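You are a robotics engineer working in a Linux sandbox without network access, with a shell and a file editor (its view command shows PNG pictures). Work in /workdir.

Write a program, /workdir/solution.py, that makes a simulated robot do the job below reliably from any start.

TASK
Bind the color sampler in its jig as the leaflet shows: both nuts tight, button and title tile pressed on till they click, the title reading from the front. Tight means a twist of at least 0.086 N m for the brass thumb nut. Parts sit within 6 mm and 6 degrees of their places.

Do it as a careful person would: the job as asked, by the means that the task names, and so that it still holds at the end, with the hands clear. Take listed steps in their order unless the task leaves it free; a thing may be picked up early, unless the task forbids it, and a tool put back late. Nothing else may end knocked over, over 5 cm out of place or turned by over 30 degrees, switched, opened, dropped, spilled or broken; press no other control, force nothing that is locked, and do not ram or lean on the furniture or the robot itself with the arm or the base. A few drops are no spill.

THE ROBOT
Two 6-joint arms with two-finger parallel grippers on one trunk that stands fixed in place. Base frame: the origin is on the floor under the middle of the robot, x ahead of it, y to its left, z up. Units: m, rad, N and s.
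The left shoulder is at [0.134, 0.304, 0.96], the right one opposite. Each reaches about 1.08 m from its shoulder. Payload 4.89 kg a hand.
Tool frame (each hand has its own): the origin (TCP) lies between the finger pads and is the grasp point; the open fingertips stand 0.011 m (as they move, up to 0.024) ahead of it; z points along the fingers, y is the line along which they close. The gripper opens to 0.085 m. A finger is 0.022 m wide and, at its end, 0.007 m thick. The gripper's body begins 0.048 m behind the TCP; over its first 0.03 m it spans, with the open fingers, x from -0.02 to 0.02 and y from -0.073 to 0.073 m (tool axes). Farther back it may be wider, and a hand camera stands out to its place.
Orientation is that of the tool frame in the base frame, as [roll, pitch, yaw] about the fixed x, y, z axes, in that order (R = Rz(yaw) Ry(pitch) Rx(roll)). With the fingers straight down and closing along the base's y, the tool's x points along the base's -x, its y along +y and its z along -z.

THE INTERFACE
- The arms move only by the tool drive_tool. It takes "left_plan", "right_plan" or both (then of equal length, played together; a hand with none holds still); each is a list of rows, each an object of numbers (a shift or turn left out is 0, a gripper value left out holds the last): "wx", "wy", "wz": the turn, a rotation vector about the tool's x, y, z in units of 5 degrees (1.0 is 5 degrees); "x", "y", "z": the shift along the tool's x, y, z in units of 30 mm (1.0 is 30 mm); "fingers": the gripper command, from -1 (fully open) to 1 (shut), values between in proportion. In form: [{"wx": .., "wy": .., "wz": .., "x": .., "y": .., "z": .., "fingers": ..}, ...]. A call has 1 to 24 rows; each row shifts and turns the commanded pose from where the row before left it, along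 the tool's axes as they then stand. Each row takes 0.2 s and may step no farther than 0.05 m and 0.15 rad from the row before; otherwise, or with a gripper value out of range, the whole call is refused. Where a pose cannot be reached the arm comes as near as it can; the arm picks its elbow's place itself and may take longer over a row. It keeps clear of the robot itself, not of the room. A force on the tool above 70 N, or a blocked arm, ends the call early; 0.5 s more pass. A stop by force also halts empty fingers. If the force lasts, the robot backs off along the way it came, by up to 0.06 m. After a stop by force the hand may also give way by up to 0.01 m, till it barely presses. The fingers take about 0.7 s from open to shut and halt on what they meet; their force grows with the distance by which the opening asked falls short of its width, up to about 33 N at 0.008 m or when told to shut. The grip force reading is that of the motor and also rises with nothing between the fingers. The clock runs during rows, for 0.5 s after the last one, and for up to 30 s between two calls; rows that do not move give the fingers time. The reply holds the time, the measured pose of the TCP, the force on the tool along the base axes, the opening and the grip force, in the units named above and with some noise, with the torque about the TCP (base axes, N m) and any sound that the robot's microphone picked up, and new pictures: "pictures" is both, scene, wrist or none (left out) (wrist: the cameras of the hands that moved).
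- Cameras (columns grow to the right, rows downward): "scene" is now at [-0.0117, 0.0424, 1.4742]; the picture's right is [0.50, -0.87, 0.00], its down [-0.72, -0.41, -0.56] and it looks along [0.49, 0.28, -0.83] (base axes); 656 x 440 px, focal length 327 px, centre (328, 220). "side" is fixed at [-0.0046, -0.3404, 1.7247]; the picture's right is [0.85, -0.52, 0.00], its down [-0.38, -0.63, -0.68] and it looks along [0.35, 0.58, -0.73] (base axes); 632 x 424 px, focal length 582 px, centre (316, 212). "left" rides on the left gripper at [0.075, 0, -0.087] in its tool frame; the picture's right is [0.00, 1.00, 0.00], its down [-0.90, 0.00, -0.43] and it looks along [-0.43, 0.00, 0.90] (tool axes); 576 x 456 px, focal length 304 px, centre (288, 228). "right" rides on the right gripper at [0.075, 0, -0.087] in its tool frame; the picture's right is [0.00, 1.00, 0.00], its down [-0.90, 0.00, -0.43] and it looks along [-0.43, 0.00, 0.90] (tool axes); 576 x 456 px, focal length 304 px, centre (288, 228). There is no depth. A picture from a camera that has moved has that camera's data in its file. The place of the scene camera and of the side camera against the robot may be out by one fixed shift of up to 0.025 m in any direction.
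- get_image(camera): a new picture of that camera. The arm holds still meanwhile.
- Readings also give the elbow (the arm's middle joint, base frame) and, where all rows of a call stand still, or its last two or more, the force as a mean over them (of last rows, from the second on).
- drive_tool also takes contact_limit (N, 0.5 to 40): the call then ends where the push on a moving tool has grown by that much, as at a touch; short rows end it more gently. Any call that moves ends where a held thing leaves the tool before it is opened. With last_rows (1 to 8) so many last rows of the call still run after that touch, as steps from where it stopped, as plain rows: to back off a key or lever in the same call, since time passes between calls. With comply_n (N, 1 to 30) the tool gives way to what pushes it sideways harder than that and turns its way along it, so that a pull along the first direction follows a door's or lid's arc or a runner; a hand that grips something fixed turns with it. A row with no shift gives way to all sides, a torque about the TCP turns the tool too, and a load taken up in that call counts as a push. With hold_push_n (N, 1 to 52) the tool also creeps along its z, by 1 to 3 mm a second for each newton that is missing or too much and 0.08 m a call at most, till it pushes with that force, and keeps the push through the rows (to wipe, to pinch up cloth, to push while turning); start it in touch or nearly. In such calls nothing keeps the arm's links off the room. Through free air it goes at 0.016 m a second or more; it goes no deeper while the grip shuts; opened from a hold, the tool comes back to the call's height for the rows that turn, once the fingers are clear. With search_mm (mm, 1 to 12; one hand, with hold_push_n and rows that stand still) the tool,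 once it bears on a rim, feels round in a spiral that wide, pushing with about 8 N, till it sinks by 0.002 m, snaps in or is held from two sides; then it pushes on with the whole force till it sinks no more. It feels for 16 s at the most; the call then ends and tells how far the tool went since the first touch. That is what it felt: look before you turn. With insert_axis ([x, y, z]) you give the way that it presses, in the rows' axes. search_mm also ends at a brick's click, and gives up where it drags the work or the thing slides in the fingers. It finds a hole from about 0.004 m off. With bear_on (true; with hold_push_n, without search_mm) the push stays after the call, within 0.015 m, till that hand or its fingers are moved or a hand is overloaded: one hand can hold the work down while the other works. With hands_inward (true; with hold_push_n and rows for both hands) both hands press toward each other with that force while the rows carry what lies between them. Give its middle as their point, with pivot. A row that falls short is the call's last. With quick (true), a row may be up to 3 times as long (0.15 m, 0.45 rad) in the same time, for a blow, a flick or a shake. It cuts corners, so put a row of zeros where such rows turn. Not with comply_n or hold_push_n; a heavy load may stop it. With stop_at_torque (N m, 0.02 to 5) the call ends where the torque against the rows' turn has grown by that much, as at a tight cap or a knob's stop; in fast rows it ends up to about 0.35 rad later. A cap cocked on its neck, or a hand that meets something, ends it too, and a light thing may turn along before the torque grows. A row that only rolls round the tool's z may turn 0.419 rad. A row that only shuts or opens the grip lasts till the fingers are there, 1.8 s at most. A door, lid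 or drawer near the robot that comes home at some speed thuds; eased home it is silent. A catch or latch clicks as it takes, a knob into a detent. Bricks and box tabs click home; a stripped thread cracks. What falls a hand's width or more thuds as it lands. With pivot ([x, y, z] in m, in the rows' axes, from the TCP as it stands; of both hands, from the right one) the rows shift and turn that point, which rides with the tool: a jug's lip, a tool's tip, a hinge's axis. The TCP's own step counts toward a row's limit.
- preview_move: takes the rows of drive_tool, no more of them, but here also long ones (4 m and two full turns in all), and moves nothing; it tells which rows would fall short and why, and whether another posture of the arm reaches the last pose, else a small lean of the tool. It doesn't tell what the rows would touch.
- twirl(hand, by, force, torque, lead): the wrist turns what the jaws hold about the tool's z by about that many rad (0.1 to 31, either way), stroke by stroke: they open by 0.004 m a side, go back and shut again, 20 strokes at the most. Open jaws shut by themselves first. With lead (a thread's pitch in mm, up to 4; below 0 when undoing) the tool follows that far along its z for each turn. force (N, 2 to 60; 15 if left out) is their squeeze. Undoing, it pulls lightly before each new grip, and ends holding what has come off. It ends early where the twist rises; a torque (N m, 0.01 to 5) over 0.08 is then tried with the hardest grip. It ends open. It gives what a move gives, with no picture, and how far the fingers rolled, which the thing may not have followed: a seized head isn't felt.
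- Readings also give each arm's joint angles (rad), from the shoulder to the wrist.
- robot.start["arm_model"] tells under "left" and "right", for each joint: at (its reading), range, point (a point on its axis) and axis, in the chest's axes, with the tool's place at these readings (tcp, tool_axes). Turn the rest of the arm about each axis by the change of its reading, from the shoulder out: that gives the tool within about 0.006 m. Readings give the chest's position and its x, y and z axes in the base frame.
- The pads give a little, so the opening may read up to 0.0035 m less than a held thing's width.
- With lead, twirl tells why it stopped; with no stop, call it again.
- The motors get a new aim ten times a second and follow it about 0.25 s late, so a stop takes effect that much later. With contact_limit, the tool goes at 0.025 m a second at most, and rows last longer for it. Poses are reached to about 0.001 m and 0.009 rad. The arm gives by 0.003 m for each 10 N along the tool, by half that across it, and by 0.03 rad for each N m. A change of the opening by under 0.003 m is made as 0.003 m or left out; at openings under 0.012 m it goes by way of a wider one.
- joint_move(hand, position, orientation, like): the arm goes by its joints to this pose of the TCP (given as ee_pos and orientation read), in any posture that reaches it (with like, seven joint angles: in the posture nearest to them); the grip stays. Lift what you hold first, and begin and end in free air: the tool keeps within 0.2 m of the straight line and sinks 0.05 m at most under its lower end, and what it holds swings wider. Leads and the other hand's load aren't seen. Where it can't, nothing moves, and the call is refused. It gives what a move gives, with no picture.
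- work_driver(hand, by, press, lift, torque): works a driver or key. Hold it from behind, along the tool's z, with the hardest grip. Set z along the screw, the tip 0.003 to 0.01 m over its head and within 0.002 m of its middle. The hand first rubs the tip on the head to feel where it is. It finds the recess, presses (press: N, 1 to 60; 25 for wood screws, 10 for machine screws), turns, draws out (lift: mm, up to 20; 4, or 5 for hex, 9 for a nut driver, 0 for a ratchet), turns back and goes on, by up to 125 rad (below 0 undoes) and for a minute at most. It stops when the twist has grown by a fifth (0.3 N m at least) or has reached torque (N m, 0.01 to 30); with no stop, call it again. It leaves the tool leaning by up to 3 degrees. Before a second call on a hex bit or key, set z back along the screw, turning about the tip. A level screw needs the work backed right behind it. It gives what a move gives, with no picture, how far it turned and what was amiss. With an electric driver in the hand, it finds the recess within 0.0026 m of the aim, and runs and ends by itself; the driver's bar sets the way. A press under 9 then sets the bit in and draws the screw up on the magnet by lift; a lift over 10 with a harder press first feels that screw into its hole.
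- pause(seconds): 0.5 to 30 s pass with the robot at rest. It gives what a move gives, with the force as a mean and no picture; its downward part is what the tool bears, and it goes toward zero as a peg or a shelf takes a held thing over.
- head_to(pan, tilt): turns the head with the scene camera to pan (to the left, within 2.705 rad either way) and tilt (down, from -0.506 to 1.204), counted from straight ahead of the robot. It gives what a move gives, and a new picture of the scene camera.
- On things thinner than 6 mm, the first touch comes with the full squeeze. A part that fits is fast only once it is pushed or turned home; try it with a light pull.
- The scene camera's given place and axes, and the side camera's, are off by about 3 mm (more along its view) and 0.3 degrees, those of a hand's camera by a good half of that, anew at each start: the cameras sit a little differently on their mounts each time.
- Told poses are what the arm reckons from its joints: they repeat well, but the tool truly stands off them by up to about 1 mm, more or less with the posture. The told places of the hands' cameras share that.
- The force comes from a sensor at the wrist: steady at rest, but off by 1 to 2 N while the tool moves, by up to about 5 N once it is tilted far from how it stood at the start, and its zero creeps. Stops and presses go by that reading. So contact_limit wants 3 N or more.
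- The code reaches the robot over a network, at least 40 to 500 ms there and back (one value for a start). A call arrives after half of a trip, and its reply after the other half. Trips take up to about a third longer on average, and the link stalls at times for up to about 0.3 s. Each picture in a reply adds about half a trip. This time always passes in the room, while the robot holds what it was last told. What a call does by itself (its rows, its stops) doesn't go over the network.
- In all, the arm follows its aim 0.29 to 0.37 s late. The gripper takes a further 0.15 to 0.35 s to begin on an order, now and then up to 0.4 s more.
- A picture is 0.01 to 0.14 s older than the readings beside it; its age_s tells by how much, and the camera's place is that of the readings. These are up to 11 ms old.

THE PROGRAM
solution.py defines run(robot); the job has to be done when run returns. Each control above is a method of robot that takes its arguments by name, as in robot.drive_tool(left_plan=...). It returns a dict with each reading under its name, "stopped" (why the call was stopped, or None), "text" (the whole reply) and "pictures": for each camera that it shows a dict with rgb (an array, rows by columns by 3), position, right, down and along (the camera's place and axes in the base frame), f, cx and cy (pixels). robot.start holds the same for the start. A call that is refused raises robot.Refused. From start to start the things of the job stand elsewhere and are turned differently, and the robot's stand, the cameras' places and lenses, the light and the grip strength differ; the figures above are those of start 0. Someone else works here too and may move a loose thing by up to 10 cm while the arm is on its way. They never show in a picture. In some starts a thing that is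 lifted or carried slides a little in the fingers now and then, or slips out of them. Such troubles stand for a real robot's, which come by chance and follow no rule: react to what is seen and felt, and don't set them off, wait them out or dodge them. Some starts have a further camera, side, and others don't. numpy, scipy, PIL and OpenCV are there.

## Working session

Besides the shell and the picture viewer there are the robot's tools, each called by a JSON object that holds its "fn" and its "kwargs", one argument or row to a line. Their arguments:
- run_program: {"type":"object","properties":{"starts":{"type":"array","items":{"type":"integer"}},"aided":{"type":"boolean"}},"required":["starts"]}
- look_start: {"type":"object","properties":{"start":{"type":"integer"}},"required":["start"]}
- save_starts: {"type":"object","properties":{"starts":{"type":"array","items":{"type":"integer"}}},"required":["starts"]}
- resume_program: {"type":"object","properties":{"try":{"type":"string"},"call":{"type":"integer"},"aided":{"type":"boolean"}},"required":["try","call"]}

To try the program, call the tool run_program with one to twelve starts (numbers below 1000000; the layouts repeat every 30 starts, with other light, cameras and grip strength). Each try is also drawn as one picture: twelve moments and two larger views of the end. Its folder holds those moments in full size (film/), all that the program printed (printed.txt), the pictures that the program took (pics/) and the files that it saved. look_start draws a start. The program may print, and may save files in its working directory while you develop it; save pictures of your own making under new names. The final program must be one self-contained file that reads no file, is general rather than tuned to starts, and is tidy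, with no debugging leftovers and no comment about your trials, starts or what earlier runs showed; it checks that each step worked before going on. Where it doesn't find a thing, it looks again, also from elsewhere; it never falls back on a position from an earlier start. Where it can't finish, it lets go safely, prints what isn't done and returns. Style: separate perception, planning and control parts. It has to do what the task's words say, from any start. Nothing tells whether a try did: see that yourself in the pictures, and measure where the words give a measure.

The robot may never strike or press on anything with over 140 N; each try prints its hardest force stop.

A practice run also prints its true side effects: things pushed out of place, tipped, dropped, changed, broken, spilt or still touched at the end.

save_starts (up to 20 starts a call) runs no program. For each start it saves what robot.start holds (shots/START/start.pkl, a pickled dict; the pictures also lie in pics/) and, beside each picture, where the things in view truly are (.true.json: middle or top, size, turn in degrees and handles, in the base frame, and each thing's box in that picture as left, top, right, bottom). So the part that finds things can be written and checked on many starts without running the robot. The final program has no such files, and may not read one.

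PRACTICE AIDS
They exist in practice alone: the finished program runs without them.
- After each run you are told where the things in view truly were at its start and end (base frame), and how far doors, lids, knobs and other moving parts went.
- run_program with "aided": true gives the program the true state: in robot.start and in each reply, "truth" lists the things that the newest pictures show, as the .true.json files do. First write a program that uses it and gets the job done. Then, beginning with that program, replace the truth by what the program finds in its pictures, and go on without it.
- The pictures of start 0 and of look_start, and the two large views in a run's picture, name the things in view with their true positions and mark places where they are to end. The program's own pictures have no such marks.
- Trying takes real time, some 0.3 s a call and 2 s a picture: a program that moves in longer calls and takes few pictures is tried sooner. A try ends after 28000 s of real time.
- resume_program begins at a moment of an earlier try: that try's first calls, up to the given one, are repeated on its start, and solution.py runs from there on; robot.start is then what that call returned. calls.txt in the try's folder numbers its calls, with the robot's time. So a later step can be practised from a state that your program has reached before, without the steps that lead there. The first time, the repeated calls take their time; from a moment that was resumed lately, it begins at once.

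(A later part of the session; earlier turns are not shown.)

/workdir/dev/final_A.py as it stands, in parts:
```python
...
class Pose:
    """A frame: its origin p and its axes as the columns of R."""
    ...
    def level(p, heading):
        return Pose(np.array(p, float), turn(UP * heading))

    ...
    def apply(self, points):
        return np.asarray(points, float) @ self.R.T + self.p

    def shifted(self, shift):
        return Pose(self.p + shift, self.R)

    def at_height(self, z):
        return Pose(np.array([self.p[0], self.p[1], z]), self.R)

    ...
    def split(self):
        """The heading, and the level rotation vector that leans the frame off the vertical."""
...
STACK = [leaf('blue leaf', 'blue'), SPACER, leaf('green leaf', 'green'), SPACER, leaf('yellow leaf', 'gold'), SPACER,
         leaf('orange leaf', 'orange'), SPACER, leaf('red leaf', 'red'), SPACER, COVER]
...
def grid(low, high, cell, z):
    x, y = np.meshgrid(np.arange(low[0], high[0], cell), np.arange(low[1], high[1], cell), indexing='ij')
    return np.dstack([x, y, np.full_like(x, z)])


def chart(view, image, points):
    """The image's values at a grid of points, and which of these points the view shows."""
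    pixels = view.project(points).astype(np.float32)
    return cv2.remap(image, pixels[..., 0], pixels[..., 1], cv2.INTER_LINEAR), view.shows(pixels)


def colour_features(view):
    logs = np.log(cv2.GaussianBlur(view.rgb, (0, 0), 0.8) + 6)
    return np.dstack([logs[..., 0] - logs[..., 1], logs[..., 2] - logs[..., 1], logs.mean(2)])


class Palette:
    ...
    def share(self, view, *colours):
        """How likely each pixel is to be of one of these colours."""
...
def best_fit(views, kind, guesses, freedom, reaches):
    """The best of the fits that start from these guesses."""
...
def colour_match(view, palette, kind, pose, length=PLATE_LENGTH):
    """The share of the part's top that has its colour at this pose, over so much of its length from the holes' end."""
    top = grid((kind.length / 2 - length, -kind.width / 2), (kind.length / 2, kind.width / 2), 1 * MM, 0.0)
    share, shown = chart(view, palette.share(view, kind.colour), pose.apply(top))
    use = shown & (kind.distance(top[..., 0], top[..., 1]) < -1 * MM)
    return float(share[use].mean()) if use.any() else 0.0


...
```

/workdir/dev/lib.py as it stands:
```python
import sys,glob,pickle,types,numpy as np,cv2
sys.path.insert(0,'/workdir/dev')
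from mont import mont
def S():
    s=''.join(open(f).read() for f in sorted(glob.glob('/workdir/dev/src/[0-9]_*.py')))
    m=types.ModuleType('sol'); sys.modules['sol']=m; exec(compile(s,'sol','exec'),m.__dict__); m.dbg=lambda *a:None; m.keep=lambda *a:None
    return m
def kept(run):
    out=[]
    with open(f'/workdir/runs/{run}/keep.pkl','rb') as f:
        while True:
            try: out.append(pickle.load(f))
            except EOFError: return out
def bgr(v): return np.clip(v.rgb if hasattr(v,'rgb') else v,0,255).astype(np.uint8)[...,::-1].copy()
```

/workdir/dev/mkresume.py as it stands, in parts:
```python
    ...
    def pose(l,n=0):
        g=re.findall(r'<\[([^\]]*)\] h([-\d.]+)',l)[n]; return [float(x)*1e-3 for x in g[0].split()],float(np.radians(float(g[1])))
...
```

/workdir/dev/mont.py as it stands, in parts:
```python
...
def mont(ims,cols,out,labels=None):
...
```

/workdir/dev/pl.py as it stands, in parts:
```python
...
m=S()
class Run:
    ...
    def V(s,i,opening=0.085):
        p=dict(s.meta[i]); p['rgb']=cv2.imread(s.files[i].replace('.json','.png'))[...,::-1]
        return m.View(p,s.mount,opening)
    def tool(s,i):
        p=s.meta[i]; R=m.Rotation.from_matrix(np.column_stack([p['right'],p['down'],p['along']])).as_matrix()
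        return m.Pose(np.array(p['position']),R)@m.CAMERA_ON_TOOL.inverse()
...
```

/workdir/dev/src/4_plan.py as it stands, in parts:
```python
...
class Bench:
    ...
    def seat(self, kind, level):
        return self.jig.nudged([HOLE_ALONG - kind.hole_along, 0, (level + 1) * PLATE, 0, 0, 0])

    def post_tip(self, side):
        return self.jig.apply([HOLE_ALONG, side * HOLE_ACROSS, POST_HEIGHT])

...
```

View /workdir/dev/o.png

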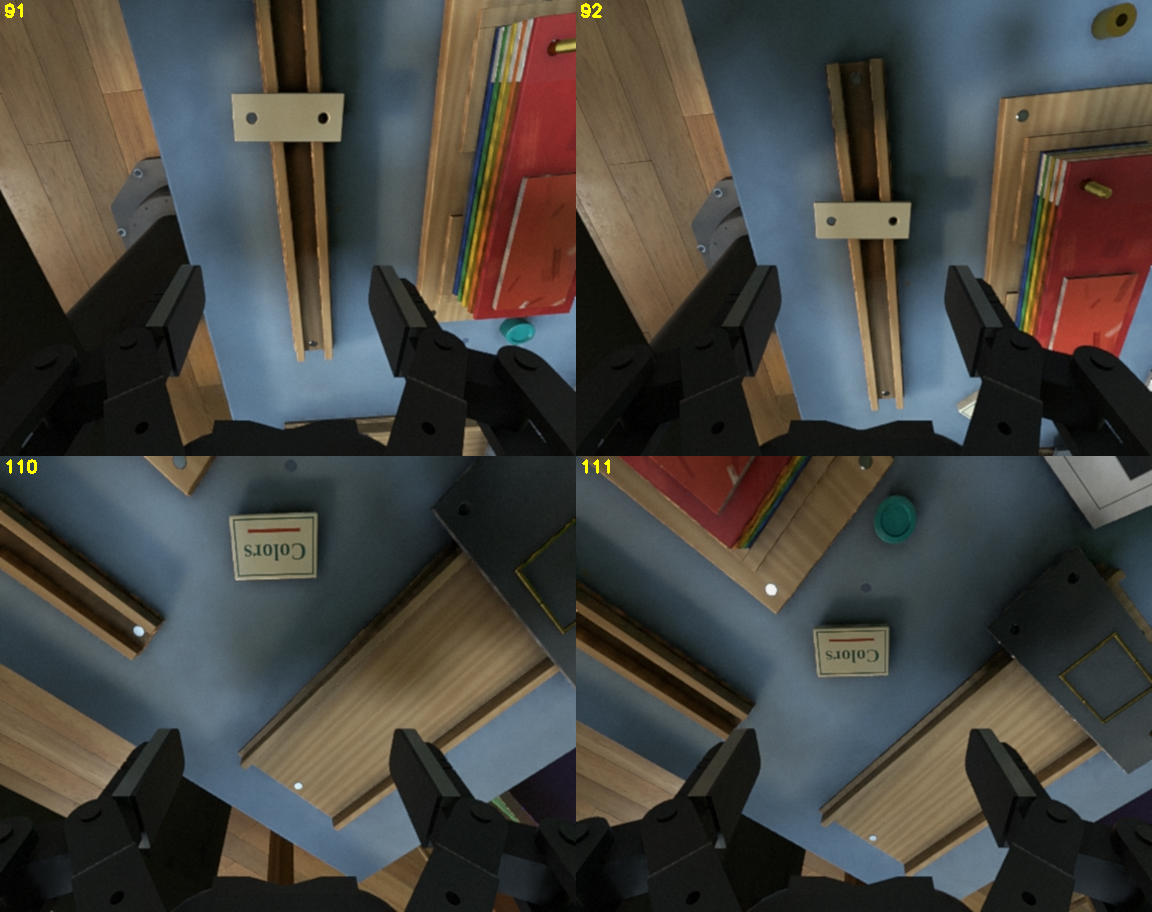

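```bash
cd /workdir/dev && python3 - <<'EOF'
from pl import *
for run,lo,hi in (('033_start162',640,960),('033_start178',520,640),('033_start167',930,1400)):
    r=Run(run); print('\n',run,r.jig)
    for i in range(len(r.meta)):
        if lo<r.t[i]<hi: print(i,round(r.t[i]),(r.tool(i).p*1e3).round().astype(int).tolist(),round(np.degrees(r.tool(i).heading)),end=' | ')
EOF
```

```text
 033_start162 <[489.71 313.53 752.5 ] h89.96 lean[0. 0.]>
87 655 [490, 313, 837] 90 | 88 658 [490, 314, 817] 90 | 89 670 [490, 313, 836] 90 | 90 672 [449, 314, 837] 90 | 91 679 [502, 306, 836] 90 | 92 682 [358, 144, 837] 84 | 93 684 [365, 203, 837] 84 | 94 692 [364, 203, 782] 87 | 95 709 [490, 382, 837] 90 | 96 712 [490, 381, 816] 90 | 97 723 [489, 322, 837] 90 | 98 725 [490, 381, 836] 90 | 99 750 [489, 322, 837] 90 | 100 752 [490, 382, 836] 90 | 101 755 [490, 321, 837] 90 | 102 757 [490, 381, 837] 90 | 103 782 [489, 321, 837] 90 | 104 784 [490, 382, 837] 90 | 105 788 [490, 321, 837] 90 | 106 790 [490, 381, 837] 90 | 107 815 [490, 322, 837] 90 | 108 817 [490, 381, 838] 90 | 109 821 [489, 321, 836] 90 | 110 823 [490, 381, 837] 90 | 111 848 [489, 322, 837] 90 | 112 850 [489, 381, 837] 90 | 113 853 [490, 321, 836] 90 | 114 855 [489, 381, 837] 90 | 115 880 [490, 321, 836] 90 | 116 882 [490, 382, 837] 90 | 117 885 [489, 321, 837] 90 | 118 887 [490, 382, 837] 90 | 119 912 [490, 322, 836] 90 | 120 914 [489, 381, 837] 90 | 121 918 [489, 321, 837] 90 | 122 920 [490, 382, 837] 90 | 123 944 [490, 322, 837] 90 | 124 946 [490, 382, 837] 90 | 125 950 [489, 322, 837] 90 | 126 952 [490, 381, 836] 90 | 
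 033_start178 <[489.76 315.59 752.5 ] h89.99 lean[0. 0.]>
71 522 [490, 317, 838] 90 | 72 524 [450, 316, 837] 90 | 73 526 [490, 317, 837] 90 | 74 528 [450, 316, 837] 90 | 75 536 [379, 636, 1000] 180 | 76 538 [379, 445, 1000] 180 | 77 541 [380, 186, 1000] 180 | 78 543 [380, -4, 999] -180 | 79 551 [585, 626, 838] 96 | 80 552 [547, 622, 837] 96 | 81 562 [594, 625, 792] 97 | 82 593 [468, 606, 836] 87 | 83 595 [428, 608, 837] 87 | 84 604 [468, 606, 781] 87 | 85 621 [490, 316, 836] 90 | 86 630 [490, 316, 816] 90 | 
 033_start167 <[487.78 263.72 752.5 ] h89.80 lean[0. 0.]>
111 1096 [469, 272, 837] 90 | 112 1099 [469, 332, 837] 90 | 113 1103 [469, 272, 836] 90 | 114 1106 [469, 332, 837] 90 | 115 1136 [469, 272, 837] 90 | 116 1139 [470, 332, 837] 90 | 117 1144 [417, 264, 1000] -180 | 118 1147 [419, 4, 1000] -180 | 119 1152 [416, 523, 1000] 180 | 120 1157 [558, 309, 836] 90 | 121 1160 [557, 368, 837] 90 | 122 1173 [564, 372, 784] -150 | 123 1194 [508, 333, 837] 90 | 124 1206 [507, 332, 828] 90 | 125 1390 [507, 272, 836] 90 | 126 1392 [507, 332, 837] 90 | 127 1397 [507, 271, 837] 90 | 128 1399 [507, 332, 837] 90 | 
```

```bash
cd /workdir/dev && python3 - <<'EOF'
from pl import *
MM=1e-3
def seen(r,kind,place,a):
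    views=[r.V(a),r.V(a+1)]; tilt=0.03 if kind.plate else 0
    fit=m.best_fit(views,kind,[place.shifted(m.UP*x*MM) for x in (0,3,6)],[2*MM,2*MM,3*MM,tilt,tilt,0.03],(4,3,2,1.5))
    print(' ',a,kind.name,fit.pose,round(fit.support,2),'off',((fit.pose.p-place.p)*1e3).round(1),'col',round(m.colour_match(views[0],r.pal,kind,fit.pose),2)); return fit.pose
r=Run('033_start162'); print(r.mount*1e3)
seen(r,m.STACK[8],r.bench.seat(m.STACK[8],8),89)
for a in (97,99,101,103,105,121,123,125): seen(r,m.SPACER,r.bench.seat(m.SPACER,9),a)
ims=[bgr(r.V(i))[:300,130:430] for i in (97,98)]
r=Run('033_start167'); print(r.mount*1e3)
k=[i for i in range(111) if abs(r.tool(i).p[0]-.449)<.004 and abs(r.tool(i).p[1]-.264)<.004][-1]
c=seen(r,m.COVER,r.bench.seat(m.COVER,10),k-1)
for a,side in ((111,1),(113,1),(115,1),(125,-1),(127,-1)):
    seen(r,m.NUT,m.Pose.level(r.bench.post_tip(side),r.jig.heading).at_height(c.p[2]+.011),a)
ims+=[bgr(r.V(i))[:300,130:430] for i in (111,112)]
mont([cv2.resize(i,None,fx=1.6,fy=1.6) for i in ims],2,'/workdir/dev/o.png',['162:97','162:98','167:111','167:112'])
EOF
```

```text
[-0.0201 -0.0382 -4.1896  0.3187  0.1278  0.8262]
  89 red leaf <[490.33 313.54 778.81] h90.10 lean[-0.67  0.19]> 0.73 off [ 0.6  0.  -0.7] col 0.98
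  97 spacer <[490.24 380.97 785.94] h89.72 lean[-0.22 -0.28]> 0.95 off [ 0.5 -0.6  3.4] col 0.93
  99 spacer <[490.68 381.39 786.06] h89.78 lean[-0.32 -0.21]> 0.94 off [ 0.9 -0.1  3.6] col 0.93
  101 spacer <[490.73 381.26 785.99] h89.77 lean[-0.25 -0.28]> 0.96 off [ 1.  -0.3  3.5] col 0.93
  103 spacer <[490.84 381.19 786.24] h89.74 lean[-0.63 -0.11]> 0.96 off [ 1.1 -0.3  3.7] col 0.93
  105 spacer <[490.78 381.03 786.2 ] h89.80 lean[-0.32  0.06]> 0.94 off [ 1.  -0.5  3.7] col 0.94
  121 spacer <[490.87 380.93 786.09] h90.02 lean[-0.56 -0.52]> 0.94 off [ 1.1 -0.6  3.6] col 0.93
  123 spacer <[490.74 380.83 786.11] h90.00 lean[-0.59 -0.21]> 0.93 off [ 1.  -0.7  3.6] col 0.93
  125 spacer <[490.85 380.9  786.08] h89.94 lean[-0.19 -0.16]> 0.95 off [ 1.1 -0.6  3.6] col 0.93
[-0.0282  1.6341  0.8385  0.2822  0.1707  1.0237]
  104 front cover <[487.44 263.7  785.86] h89.77 lean[-0.43  0.17]> 0.83 off [-0.3 -0.   0.4] col 0.65
  111 nut <[469.15 332.16 799.47] h89.80 lean[0. 0.]> 0.78 off [0.1 0.4 2.6] col 0.85
  113 nut <[469.24 332.24 799.43] h89.80 lean[0. 0.]> 0.77 off [0.2 0.5 2.6] col 0.83
  115 nut <[469.4  332.44 799.02] h89.80 lean[0. 0.]> 0.75 off [0.4 0.7 2.2] col 0.86
  125 nut <[507.82 332.54 799.37] h89.80 lean[0. 0.]> 0.84 off [0.8 0.9 2.5] col 0.87
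  127 nut <[507.88 332.33 799.26] h89.80 lean[0. 0.]> 0.85 off [0.9 0.7 2.4] col 0.85
```

View /workdir/dev/o.png

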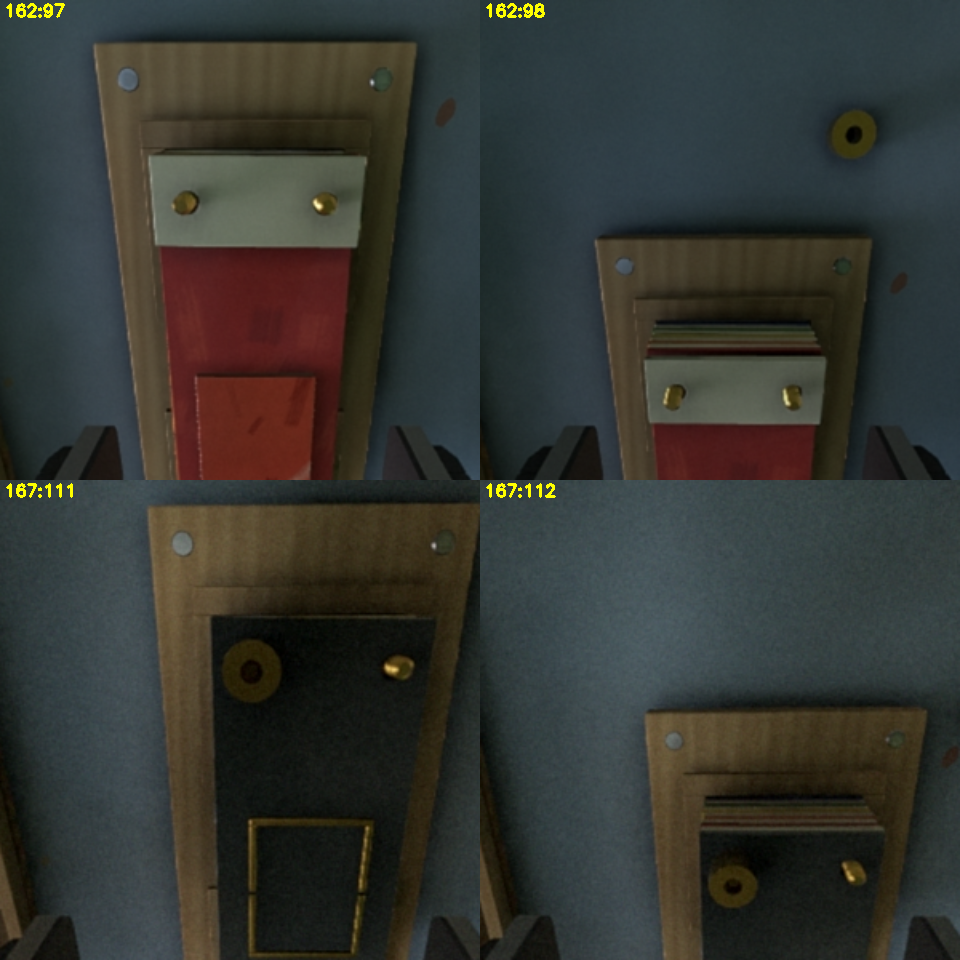

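```bash
cd /workdir/dev && python3 - <<'EOF'
import glob,re,collections,numpy as np
catch=[];fl=collections.defaultdict(list);pr=collections.defaultdict(list)
for f in glob.glob('../runs/02[0-8]_*/log.txt'):
    lvl=-2; g=[]
    for l in open(f):
        if l.startswith('====='):
            if l.strip().endswith(' 0'): lvl+=1
            g=[]
        if not 0<=lvl<=10: continue
        if l.startswith('GAP'): g.append(float(l.split()[1]))
        if l.startswith('FLOOR'):
            fl[lvl].append(float(l.split()[1]))
            k=next(i for i,x in enumerate(g+[-1]) if x<=0)
            catch+=[round(lvl*3+5.5+x,1) for x in g[k+1:k+2] if x>0]; g=[]
print('second-stage catches above the jig:',np.percentile(catch,[0,10,25,50,75,90,100]),len(catch))
for k in sorted(fl): print(k,len(fl[k]),np.percentile(fl[k],[0,25,50,75,90,100]).round(1),sum(x>2 for x in fl[k]))
EOF
cat > tcream.py <<'EOF'
from pl import *
import os
rows=[]
for d in sorted(glob.glob('/workdir/runs/033_*')):
    r=Run(os.path.basename(d)); out=[]; wood=[]
    for i in range(9,len(r.meta)-1):
        t,u=r.tool(i),r.tool(i+1)
        if abs(u.p[0]-.36)<.012 and abs(u.p[2]-.837)<.003 and abs(u.p[1]-r.jig.p[1])<.14 and abs(np.linalg.norm(t.p-u.p)-.06)<.004 and abs(u.heading-np.pi/2)<.3 and len(out)<5:
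            v=r.V(i); F=m.colour_features(v)-r.pal.cast
            g=m.Pose.level([u.p[0],u.p[1],.7565],u.heading).apply(m.grid((-.006,-.011),(.006,.011),.001,0))
            out.append(np.r_[np.median(m.chart(v,F,g)[0].reshape(-1,3),0),m.chart(v,r.pal.share(v,'cream'),g)[0].mean()])
    v=r.V(1); F=m.colour_features(v)-r.pal.cast
    w=np.median(m.chart(v,F,r.jig.apply(m.grid((.088,-.03),(.105,.03),.002,-.004)))[0].reshape(-1,3),0)
    o=np.array(out); print(d[-3:],'r',o[:,0].round(2),'b',o[:,1].round(2),'L',o[:,2].round(1),'share',o[:,3].round(2),'wood',w.round(2))
EOF
python3 tcream.py
```

```text
second-stage catches above the jig: [ 5.7  29.16 29.7  30.1  30.6  30.9  32.5 ] 97
0 48 [1.8 2.8 3.2 3.7 4.  4.7] 45
1 43 [0.4 1.1 2.2 2.7 3.  3.8] 25
2 44 [-1.1  0.7  1.   1.2  1.4  2. ] 1
3 45 [0.5 1.3 2.7 3.  3.1 4. ] 28
4 39 [0.2 0.6 0.8 1.1 1.3 1.4] 0
5 37 [0.6 1.6 2.1 2.8 3.1 5.4] 21
6 41 [-1.2  0.7  1.   1.2  1.6  2.9] 3
7 40 [-1.2  1.1  2.   2.3  2.8  3.2] 18
8 41 [-1.8  0.2  0.6  1.   1.2  4. ] 1
9 38 [0.4 1.6 1.9 2.7 3.3 3.6] 16
10 36 [-0.5  0.6  0.8  1.   1.1  3.6] 1
151 r [-0.02 -0.02 -0.01 -0.05 -0.02] b [-0.16 -0.18 -0.16 -0.19 -0.16] L [5.  5.  5.  4.7 5. ] share [1.   1.   1.   0.99 1.  ] wood [ 0.14 -0.34  4.63]
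155 r [-0.01 -0.02 -0.01 -0.02 -0.02] b [-0.18 -0.16 -0.2  -0.2  -0.16] L [4.7 4.8 4.5 4.6 4.8] share [0.98 1.   0.96 0.98 1.  ] wood [ 0.14 -0.34  4.53]
156 r [0.07 0.04 0.07 0.04 0.07] b [-0.28 -0.22 -0.28 -0.2  -0.28] L [4.8 4.9 4.8 5.  4.8] share [0.06 0.66 0.06 0.91 0.06] wood [ 0.11 -0.32  4.44]
157 r [-0.02 -0.02 -0.02 -0.02 -0.03] b [-0.19 -0.17 -0.17 -0.17 -0.2 ] L [4.8 5.  4.9 4.9 4.6] share [0.99 1.   1.   1.   0.98] wood [ 0.14 -0.36  4.68]
160 r [-0.02 -0.02 -0.03 -0.02 -0.05] b [-0.17 -0.21 -0.18 -0.17 -0.22] L [4.8 4.5 4.7 4.7 4.5] share [1.   0.97 0.99 0.99 0.97] wood [ 0.14 -0.35  4.63]
162 r [-0.   -0.01  0.01 -0.03 -0.  ] b [-0.13 -0.15 -0.14 -0.16 -0.14] L [5.  5.  5.1 4.9 5.1] share [1. 1. 1. 1. 1.] wood [ 0.15 -0.33  4.62]
164 r [-0.02 -0.01 -0.01 -0.01 -0.02] b [-0.15 -0.2  -0.16 -0.17 -0.2 ] L [4.9 4.7 4.9 4.7 4.7] share [1.   0.99 1.   0.99 0.99] wood [ 0.14 -0.34  4.54]
166 r [ 0.01  0.01  0.01  0.   -0.  ] b [-0.18 -0.23 -0.21 -0.17 -0.23] L [4.8 4.6 4.6 4.8 4.5] share [0.98 0.85 0.88 0.99 0.87] wood [ 0.14 -0.33  4.47]
167 r [-0.04 -0.02 -0.03 -0.01 -0.05] b [-0.19 -0.18 -0.16 -0.17 -0.18] L [4.8 4.8 5.  4.9 4.7] share [0.99 0.99 1.   0.99 0.99] wood [ 0.11 -0.34  4.68]
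170 r [-0.04 -0.04 -0.03 -0.06 -0.03] b [-0.22 -0.22 -0.18 -0.23 -0.14] L [4.3 4.2 4.6 4.2 4.7] share [0.92 0.85 0.98 0.87 1.  ] wood [ 0.13 -0.36  4.29]
177 r [-0.04 -0.05 -0.05 -0.04 -0.07] b [-0.15 -0.15 -0.14 -0.17 -0.16] L [4.8 4.8 4.8 4.6 4.6] share [1.   1.   1.   0.99 0.99] wood [ 0.12 -0.33  4.62]
178 r [-0.04 -0.03 -0.02 -0.05 -0.02] b [-0.17 -0.15 -0.16 -0.18 -0.16] L [4.8 4.8 4.9 4.6 4.9] share [1.   1.   1.   0.99 1.  ] wood [ 0.13 -0.33  4.65]
```

```bash
cd /workdir; ls; ls dev dev/src; wc -l dev/src/*.py solution.py; diff solution.py dev/final_A.py && echo same
```

```text
__pycache__
dev
pics
runs
shots
solution.py
start0
view
dev:
base.py
brief.py
build.py
cov.pkl
crop.py
cropn.py
ds.py
ed.py
final_A.py
geo.py
jigfit.py
last_built.py
lib.py
mkresume.py
mont.py
o.png
pl.py
sec.sh
showv.py
src
src_before_nut
src_before_rescue
src_v0
stats.py
sup.py
tb.py
tbm.py
tbut.py
tcal.py
tcol.py
tcov.py
tcov2.py
tcov3.py
tcov4.py
tcov5.py
tcream.py
tend.py
tfall.py
thb.py
theld.py
tinsp.py
tmeas.py
tperch.py
tsearch.py
tsil.py
tsmall.py

dev/src:
0_head.py
1_model.py
2_see.py
3_find.py
4_plan.py
5_hand.py
6_job.py
dropper.py
leaner.py
only1.py
pitchy.py
probe.py
resume.py
shim.py
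t1.py
t2.py
t3.py
t4.py
    84 dev/src/0_head.py
   179 dev/src/1_model.py
   173 dev/src/2_see.py
   226 dev/src/3_find.py
   291 dev/src/4_plan.py
   131 dev/src/5_hand.py
   614 dev/src/6_job.py
    32 dev/src/dropper.py
    13 dev/src/leaner.py
    10 dev/src/only1.py
    12 dev/src/pitchy.py
    26 dev/src/probe.py
    11 dev/src/resume.py
     4 dev/src/shim.py
    75 dev/src/t1.py
    24 dev/src/t2.py
    30 dev/src/t3.py
    34 dev/src/t4.py
  1667 solution.py
  3636 total
same
```

```bash
cd /workdir; cat dev/src/0_head.py dev/src/1_model.py dev/src/2_see.py
```

```text
"""Binds the colour sampler in its jig with the left arm and its hand camera."""
from copy import copy
from dataclasses import dataclass
from functools import partial
from itertools import product

import cv2
import numpy as np
from scipy.ndimage import gaussian_filter1d
from scipy.spatial.transform import Rotation
import pickle  #DBG
np.set_printoptions(precision=4, suppress=True, linewidth=170)  #DBG
def dbg(*a):  #DBG
    with open('log.txt', 'a') as f: print(*a, file=f)  #DBG
def keep(tag, obj):  #DBG
    with open('keep.pkl', 'ab') as f: pickle.dump((tag, obj), f)  #DBG

MM = 0.001
UP = np.array([0.0, 0.0, 1.0])
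FINGERS_DOWN = np.diag([1.0, -1.0, -1.0])


# ======================================================================== geometry

def turn(vector):
    return Rotation.from_rotvec(vector).as_matrix()


def wrap(angle):
    return (angle + np.pi) % (2 * np.pi) - np.pi


@dataclass
class Pose:
    """A frame: its origin p and its axes as the columns of R."""
    p: np.ndarray
    R: np.ndarray

    @staticmethod
    def level(p, heading):
        return Pose(np.array(p, float), turn(UP * heading))

    def __matmul__(self, other):
        return Pose(self.p + self.R @ other.p, self.R @ other.R)

    def inverse(self):
        return Pose(-self.R.T @ self.p, self.R.T)

    def apply(self, points):
        return np.asarray(points, float) @ self.R.T + self.p

    def shifted(self, shift):
        return Pose(self.p + shift, self.R)

    def at_height(self, z):
        return Pose(np.array([self.p[0], self.p[1], z]), self.R)

    def nudged(self, change):
        """Shifted along and turned about its own axes by the six numbers of change."""
        return self @ Pose(np.asarray(change[:3], float), turn(change[3:6]))

    @property
    def heading(self):
        """The turn about the vertical that is left when the lean is taken out."""
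        return self.split()[0]

    @property
    def lean(self):
        return float(np.linalg.norm(self.split()[1]))

    def split(self):
        """The heading, and the level rotation vector that leans the frame off the vertical."""
        axis = self.R[:, 2] * np.sign(self.R[2, 2])
        hinge = np.cross(UP, axis)
        size = np.linalg.norm(hinge)
        lean = hinge * (np.arctan2(size, axis[2]) / size if size > 1e-9 else 1.0)
        ahead = turn(-lean) @ self.R[:, 0]
        return float(np.arctan2(ahead[1], ahead[0])), lean
    def __repr__(self): return f'<{(self.p*1e3).round(2)} h{np.degrees(self.heading):.2f} lean{np.degrees(self.split()[1][:2]).round(2)}>'  #DBG


def tool_pose(p, heading, lean=(0.0, 0.0, 0.0)):
    """Fingers down, with the camera's side of the hand towards the heading."""
    return Pose(np.array(p, float), turn(lean) @ turn(UP * heading) @ FINGERS_DOWN)


# ======================================================================== the kit, the room and the hand

TABLE_Z = 0.74
RACK_HEIGHT = 13.5 * MM
PLATE = 3 * MM
PLATE_LENGTH, PLATE_WIDTH, SPACER_LENGTH = 160 * MM, 58 * MM, 24 * MM
HOLE_ALONG, HOLE_ACROSS, HOLE_RADIUS = 68 * MM, 19 * MM, 3 * MM
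JIG_HEIGHT, JIG_RIM = 12 * MM, 4 * MM
POST_HEIGHT = 44 * MM
STUD_ALONG, STUD_HEIGHT, TRIM_RISE = -58 * MM, 6 * MM, 1.5 * MM
THREAD_PITCH_MM, TIGHT_TORQUE = 1.0, 0.14

# The room round the jig: the bench's extent, and the space taken by the leaflet, which leans back.
BENCH_LOW, BENCH_HIGH = np.array([-0.22, -0.42]), np.array([0.19, 0.42])
LEAFLET_FOOT, LEAFLET_SLOPE, LEAFLET_HEIGHT, LEAFLET_SIDES = 0.106, 0.55, 0.27, (-0.255, 0.215)
WALL_SIDES = (-0.43, 0.45)
LEAF_RACKS_FROM, DRAWN_CLEAR = 0.2, 0.105

# The arm swings about an upright axis, and the tool hangs to the right of the arm's plane.
ARM_AXIS, ARM_OFFSET = np.array([0.06, 0.42]), 0.134
SHOULDER_Y, NEAREST_LOOK_X = 0.304, 0.309
WRIST_MARGIN = np.radians(8)
LEVEL_ENOUGH, MOST_PITCH = np.radians([3.5, 18])
# Pitched this far and towards this heading, the wrist keeps clear of the bench and of the shelf beside it.
RIGHTING_PITCH, RIGHTING_HEADING = np.radians([55, 55])
FULL_OPENING, FINGER_WIDTH, GRIP_DEPTH = 85 * MM, 22 * MM, 4 * MM
CAMERA_ON_TOOL = Pose(np.array([75.0, 0.0, -86.3]) * MM, turn([0, -0.4445, 0]) @ turn(UP * np.pi / 2))


def tip_reach(opening):
    """How far the fingertips stand ahead of the TCP at this opening."""
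    return np.interp(opening / MM, [0, 21, 32, 58, 68, 85], [25.0, 25.3, 24.4, 20.8, 17.9, 12.1]) * MM


def hand_hull(opening):
    """Points on the outside of the fingers, the gripper's body and the camera, in the tool's frame."""
    half, tip = opening / 2, tip_reach(opening)
    sections = [(FINGER_WIDTH / 2, half + 8 * MM, tip), (FINGER_WIDTH / 2, half + 12 * MM, tip - 20 * MM),
                (20 * MM, half + 32 * MM, tip - 40 * MM), (20 * MM, 73 * MM, -48 * MM), (45 * MM, 45 * MM, -100 * MM)]
    points = [(a * x, b * y, z) for x, y, z in sections for a in (-1, 0, 1) for b in (-1, 1)]
    return np.array(points + [(100 * MM, y, -75 * MM) for y in (-25 * MM, 25 * MM)])


@dataclass
class Outline:
    """Points on a part's edges, the outward normal there and how far a wall goes down from each."""
    points: np.ndarray
    normals: np.ndarray
    walls: np.ndarray

    def __add__(self, other):
        return Outline(np.vstack([self.points, other.points]), np.vstack([self.normals, other.normals]),
                       np.concatenate([self.walls, other.walls]))

    def with_foot(self):
        """Adds the lower edges of the walls, which bound the part where a wall faces the camera."""
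        return self + Outline(self.points - self.walls[:, None] * UP, self.normals, -self.walls)


def edge(start, end, wall, spacing=2 * MM):
    """A straight edge with the material on its left."""
    start, end = np.array(start, float), np.array(end, float)
    length = np.linalg.norm(end - start)
    count = int(length / spacing) if length > 3 * MM else 0
    along = np.linspace(1.5 * MM, length - 1.5 * MM, count)[:, None] / length
    normal = np.cross(end - start, UP) / length
    return Outline(start + along * (end - start), np.tile(normal, (count, 1)), np.full(count, wall))


def rectangle(length, width, wall, centre=(0, 0, 0), spacing=2 * MM):
    corners = [np.add(centre, (a * length / 2, b * width / 2, 0)) for a, b in ((1, -1), (1, 1), (-1, 1), (-1, -1))]
    edges = [edge(corners[i], corners[(i + 1) % 4], wall, spacing) for i in range(4)]
    return sum(edges[1:], edges[0])


def circle(radius, wall, centre=(0, 0, 0), hole=False, count=20):
    angles = np.linspace(0, 2 * np.pi, count, endpoint=False)
    out = np.column_stack([np.cos(angles), np.sin(angles), np.zeros(count)])
    return Outline(np.array(centre) + radius * out, -out if hole else out, np.full(count, wall))


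def holes(along):
    left, right = (circle(HOLE_RADIUS, PLATE, (along, side * HOLE_ACROSS, 0), hole=True) for side in (1, -1))
    return left + right


def leaf_outline():
    return rectangle(PLATE_LENGTH, PLATE_WIDTH, PLATE) + holes(HOLE_ALONG)


def cover_outline():
    frame = rectangle(51.3 * MM, 37.5 * MM, 0.0, (0, 0, 2 * MM), 3 * MM)
    return leaf_outline() + frame + circle(2.5 * MM, 4 * MM, (STUD_ALONG, 0, 4 * MM))


def tile_outline():
    body = rectangle(46 * MM, 32 * MM, 7.5 * MM, (0, 0, -0.5 * MM), 1.5 * MM).with_foot()
    border = rectangle(40.3 * MM, 26.3 * MM, 0.0, spacing=1.5 * MM)
    return body + border + rectangle(27.6 * MM, 1.8 * MM, 0.0, (0, 8.1 * MM, 0), 1.5 * MM)


def jig_outline():
    """The jig's frame lies in the middle of the back cover's top, with x towards the posts."""
    outline = rectangle(220 * MM, 100 * MM, JIG_HEIGHT - JIG_RIM, (0, 0, -JIG_RIM), 4 * MM)
    x, y, gap = 80.5 * MM, 29.5 * MM, 21 * MM
    for s in (1, -1):
        outline += edge((s * x, s * y, 0), (s * x, -s * y, 0), 0.0, 2.5 * MM)
        outline += edge((-s * x, s * y, 0), (-s * gap, s * y, 0), 0.0, 2.5 * MM)
        outline += edge((s * gap, s * y, 0), (s * x, s * y, 0), 0.0, 2.5 * MM)
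    return outline


@dataclass(eq=False)
class Kind:
    """A kind of part. Its frame lies in the middle of its top; the fingers close along its y."""
    name: str
    colour: str
    length: float
    width: float
    height: float
    outline: Outline = None
    least_support: float = 0.55
    hole_along: float = None
    round: bool = False

    @property
    def plate(self):
        return self.hole_along is not None

    @property
    def long(self):
        return self.length == PLATE_LENGTH

    def distance(self, x, y):
        """How far points of the part's frame lie outside its footprint."""
        if self.round:
            return np.hypot(x, y) - self.width / 2
        return np.maximum(np.abs(x) - self.length / 2, np.abs(y) - self.width / 2)

    def corners(self):
        return np.array([(a * self.length / 2, b * self.width / 2, z)
                         for a in (1, -1) for b in (1, -1) for z in (0, -self.height)])


def leaf(name, colour):
    return Kind(name, colour, PLATE_LENGTH, PLATE_WIDTH, PLATE, leaf_outline(), 0.64, HOLE_ALONG)


JIG = Kind('jig', 'wood', 220 * MM, 100 * MM, JIG_HEIGHT, jig_outline())
SPACER = Kind('spacer', 'cream', SPACER_LENGTH, PLATE_WIDTH, PLATE,
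              rectangle(SPACER_LENGTH, PLATE_WIDTH, PLATE) + holes(0.0), 0.64, hole_along=0.0)
COVER = Kind('front cover', 'black', PLATE_LENGTH, PLATE_WIDTH, PLATE, cover_outline(), hole_along=HOLE_ALONG)
NUT = Kind('nut', 'gold', 14 * MM, 14 * MM, 11 * MM,
           circle(7 * MM, 11 * MM, count=40).with_foot() + circle(2.5 * MM, 0.0, hole=True), 0.62, round=True)
FALLEN_NUT = Kind('fallen nut', 'gold', NUT.height, NUT.width, NUT.width)
BUTTON = Kind('button', 'teal', 22 * MM, 22 * MM, 8 * MM, circle(10.85 * MM, 8 * MM, count=48).with_foot(), round=True)
TILE = Kind('title tile', 'cream', 46 * MM, 32 * MM, 8 * MM, tile_outline())

# What the leaflet shows on the back cover, from the bottom up.
STACK = [leaf('blue leaf', 'blue'), SPACER, leaf('green leaf', 'green'), SPACER, leaf('yellow leaf', 'gold'), SPACER,
         leaf('orange leaf', 'orange'), SPACER, leaf('red leaf', 'red'), SPACER, COVER]

# Mean and spread of log(red / green), log(blue / green) and log(brightness), with the bench as the white balance.
BENCH_COLOUR = np.array([-0.19, 0.07, 4.54])
COLOURS = {
    'table': ((-0.19, 0.07, 4.35), (0.05, 0.05, 0.40)),
    'shade': ((-0.31, -0.02, 4.05), (0.07, 0.07, 0.30)),
    'black': ((-0.13, -0.04, 3.65), (0.07, 0.05, 0.32)),
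    'cream': ((-0.03, -0.14, 4.90), (0.05, 0.05, 0.35)),
    'wood': ((0.13, -0.34, 4.50), (0.05, 0.07, 0.50)),
    'gold': ((0.11, -0.88, 4.20), (0.07, 0.27, 0.50)),
    'orange': ((0.50, -0.85, 4.40), (0.12, 0.22, 0.40)),
    'red': ((0.80, -0.30, 3.80), (0.24, 0.18, 0.35)),
    'green': ((-0.57, -0.68, 4.30), (0.15, 0.18, 0.40)),
    'blue': ((-0.50, 0.50, 3.90), (0.12, 0.12, 0.35)),
    'teal': ((-1.18, 0.00, 4.30), (0.25, 0.08, 0.35)),
}


# ======================================================================== perception: pictures and edges

class View:
    """One picture with its camera; mount is the correction to the camera's told place."""

    def __init__(self, picture, mount=np.zeros(6), opening=None):
        axes = np.column_stack([picture['right'], picture['down'], picture['along']])
        self.told = Pose(np.array(picture['position'], float), Rotation.from_matrix(axes).as_matrix())
        self.camera = self.told.nudged(mount)
        self.tool = self.told @ CAMERA_ON_TOOL.inverse()
        self.rgb = np.asarray(picture['rgb'], np.float32)
        self.focal = picture['f']
        self.centre = np.array([picture['cx'], picture['cy']]) - 0.5
        self.shares = None
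        self.clear = np.zeros(self.rgb.shape[:2], np.uint8)
        self.clear[3:-3, 3:-3] = 1
        if opening is not None:
            self._hide_gripper(opening)

    def _hide_gripper(self, opening):
        inner, tip = opening / 2 - 1.2 * MM, tip_reach(opening) + 1.5 * MM
        blocks = [[(x, y, z) for x in (-40 * MM, 14 * MM) for y in (-70 * MM, 70 * MM) for z in (-48 * MM, -60 * MM)]]
        for side in (1, -1):
            knuckle = tip - 40 * MM
            blocks.append([(x, side * y, z) for x in (-12 * MM, 12 * MM) for y in (inner, inner + 12 * MM)
                           for z in (tip, knuckle)])
            blocks.append([(x, side * y, z) for x in (-20 * MM, 20 * MM)
                           for y, z in ((inner + 1 * MM, knuckle), (inner + 32 * MM, knuckle + 4 * MM),
                                        (min(inner, 14 * MM), -50 * MM), (80 * MM, -50 * MM))])
        for corners in blocks:
            self.hide(self.tool.apply(corners))

    def hide(self, corners):
        """Leaves what the body with these corners covers out of all searches and fits."""
        pixels = np.rint(np.clip(self.project(corners), -5000, 5000)).astype(np.int32)
        cv2.fillConvexPoly(self.clear, cv2.convexHull(pixels), 0)

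    def showing(self, image):
        """The same camera with a grey image in place of its picture."""
        other = copy(self)
        other.rgb = np.dstack([image] * 3)
        return other

    def project(self, points, camera=None):
        camera = camera or self.camera
        local = (np.asarray(points) - camera.p) @ camera.R
        return local[..., :2] / np.maximum(local[..., 2:], 1e-3) * self.focal + self.centre

    def on_plane(self, pixels, z):
        slope = (np.asarray(pixels, float) - self.centre) / self.focal
        rays = np.concatenate([slope, np.ones_like(slope[..., :1])], -1) @ self.camera.R.T
        return self.camera.p + rays * (z - self.camera.p[2]) / rays[..., 2:]

    def sample(self, pixels):
        pixels = np.asarray(pixels, np.float32)
        return cv2.remap(self.rgb, pixels[..., 0], pixels[..., 1], cv2.INTER_LINEAR,
                         borderMode=cv2.BORDER_REPLICATE)

    def shows(self, pixels):
        column, row = np.moveaxis(np.rint(pixels).astype(int), -1, 0)
        rows, columns = self.clear.shape
        return self.clear[np.clip(row, 0, rows - 1), np.clip(column, 0, columns - 1)] > 0


@dataclass
class EdgeMatch:
    """The outline points that a view should show, and the picture's edge found near each."""
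    points: np.ndarray
    found: np.ndarray
    across: np.ndarray
    weight: np.ndarray

    def misses(self, view, pose, camera=None):
        return ((view.project(pose.apply(self.points), camera) - self.found) * self.across).sum(1)


def match_edges(view, outline, pose, reach):
    """Looks for the sharpest change of colour within reach pixels across each outline point."""
    points, normals = pose.apply(outline.points), outline.normals @ pose.R.T
    pixels = view.project(points)
    along = view.project(points + 1e-4 * np.cross(pose.R[:, 2], normals)) - pixels
    along /= np.linalg.norm(along, axis=1, keepdims=True) + 1e-12
    across = np.column_stack([along[:, 1], -along[:, 0]])
    across *= np.sign(((view.project(points + 1e-4 * normals) - pixels) * across).sum(1))[:, None]
    wall = ((view.project(points - outline.walls[:, None] * pose.R[:, 2]) - pixels) * across).sum(1)
    use = view.shows(pixels) & (wall < 0.7)
    if use.sum() < 4:
        return EdgeMatch(np.zeros((0, 3)), np.zeros((0, 2)), np.zeros((0, 2)), np.zeros(0))
    pixels, along, across = pixels[use], along[use], across[use]
    offsets = np.arange(-reach - 3, reach + 3.01, 0.25)
    line = pixels[:, None] + offsets[None, :, None] * across[:, None]
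    profile = sum(view.sample(line + k * along[:, None]) for k in (-1, 0, 1)) / 3
    slope = np.linalg.norm(gaussian_filter1d(profile, 2.8, axis=1, order=1), axis=2)[:, 11:-11] * 4
    offsets = offsets[11:-11]
    peaks = (slope[:, 1:-1] >= slope[:, :-2]) & (slope[:, 1:-1] >= slope[:, 2:])
    nearness = np.exp(-0.5 * (offsets[1:-1] / reach) ** 2)
    best = np.argmax(slope[:, 1:-1] * peaks * nearness, axis=1) + 1
    each = np.arange(len(best))
    before, peak, after = slope[each, best - 1], slope[each, best], slope[each, best + 1]
    offset = offsets[best] + 0.125 * np.clip((after - before) / (2 * peak - before - after + 1e-6), -1, 1)
    weight = np.clip((peak - 1.5) / 4, 0, 1) * peaks[each, best - 1]
    return EdgeMatch(outline.points[use], pixels + offset[:, None] * across, across, weight)


@dataclass
class Fit:
    """A fitted pose, the share of the expected edge points that agree with it, and their number."""
    pose: Pose
    support: float
    count: int


def robust_solve(residuals, x, reach):
    """Least squares in which points far from their edge count little and x is drawn towards zero."""
    size = len(x)
    for _ in range(4):
        misses, weight = residuals(x)
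        scale = np.sqrt(weight / (1 + (misses / (0.25 * reach)) ** 2))
        slopes = np.column_stack([(residuals(x + 0.01 * step)[0] - misses) / 0.01 for step in np.eye(size)])
        matrix = np.vstack([slopes * scale[:, None], np.eye(size)])
        x = x - np.linalg.lstsq(matrix, np.concatenate([misses * scale, x]), rcond=None)[0]
    return x


def edge_support(views, matches, pose):
    """The share of edge points that agree, with the worst view counted twice, and their number."""
    good = [(np.abs(m.misses(v, pose)) < 0.7) & (m.weight > 0.1) for v, m in zip(views, matches)]
    shares = [points.mean() for points in good if len(points) >= 15] or [0.0]
    return float(np.mean(shares + [min(shares)])), sum(map(len, good))


def fit_outline(views, outline, guess, freedom, reaches=(6, 3, 2, 1.5)):
    """Fits a part's pose to the pictures; freedom tells how far each of its six numbers may stray."""
    freedom = np.asarray(freedom, float)
    total = np.zeros(6)
    for reach in reaches:
        matches = [match_edges(view, outline, guess.nudged(total * freedom), reach) for view in views]
        weight = np.concatenate([m.weight for m in matches])

        def residuals(x):
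            pose = guess.nudged(x * freedom)
            return np.concatenate([m.misses(v, pose) for v, m in zip(views, matches)]), weight

        total = robust_solve(residuals, total, reach)
    pose = guess.nudged(total * freedom)
    return Fit(pose, *edge_support(views, matches, pose))


def calibrate(views, jig):
    """Fits the jig's place and the camera's seat on the hand together; the jig's height is given."""
    freedom = np.array([1 * MM] * 3 + [0.0007] * 3 + [20 * MM, 20 * MM, 0.1])
    outline, total = jig_outline(), np.zeros(9)

    def unpack(x):
        x = x * freedom
        return x[:6], jig.nudged([x[6], x[7], 0, 0, 0, x[8]])

    for reach in (8, 5, 3, 2, 1.5):
        matches = [match_edges(view, outline, unpack(total)[1], reach) for view in views]
        weight = np.concatenate([m.weight for m in matches])

        def residuals(x):
            mount, pose = unpack(x)
            return np.concatenate([m.misses(v, pose, v.told.nudged(mount)) for v, m in zip(views, matches)]), weight

        total = robust_solve(residuals, total, reach)
        for view in views:
            view.camera = view.told.nudged(unpack(total)[0])
    mount, pose = unpack(total)
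    return mount, Fit(pose, *edge_support(views, matches, pose))
```

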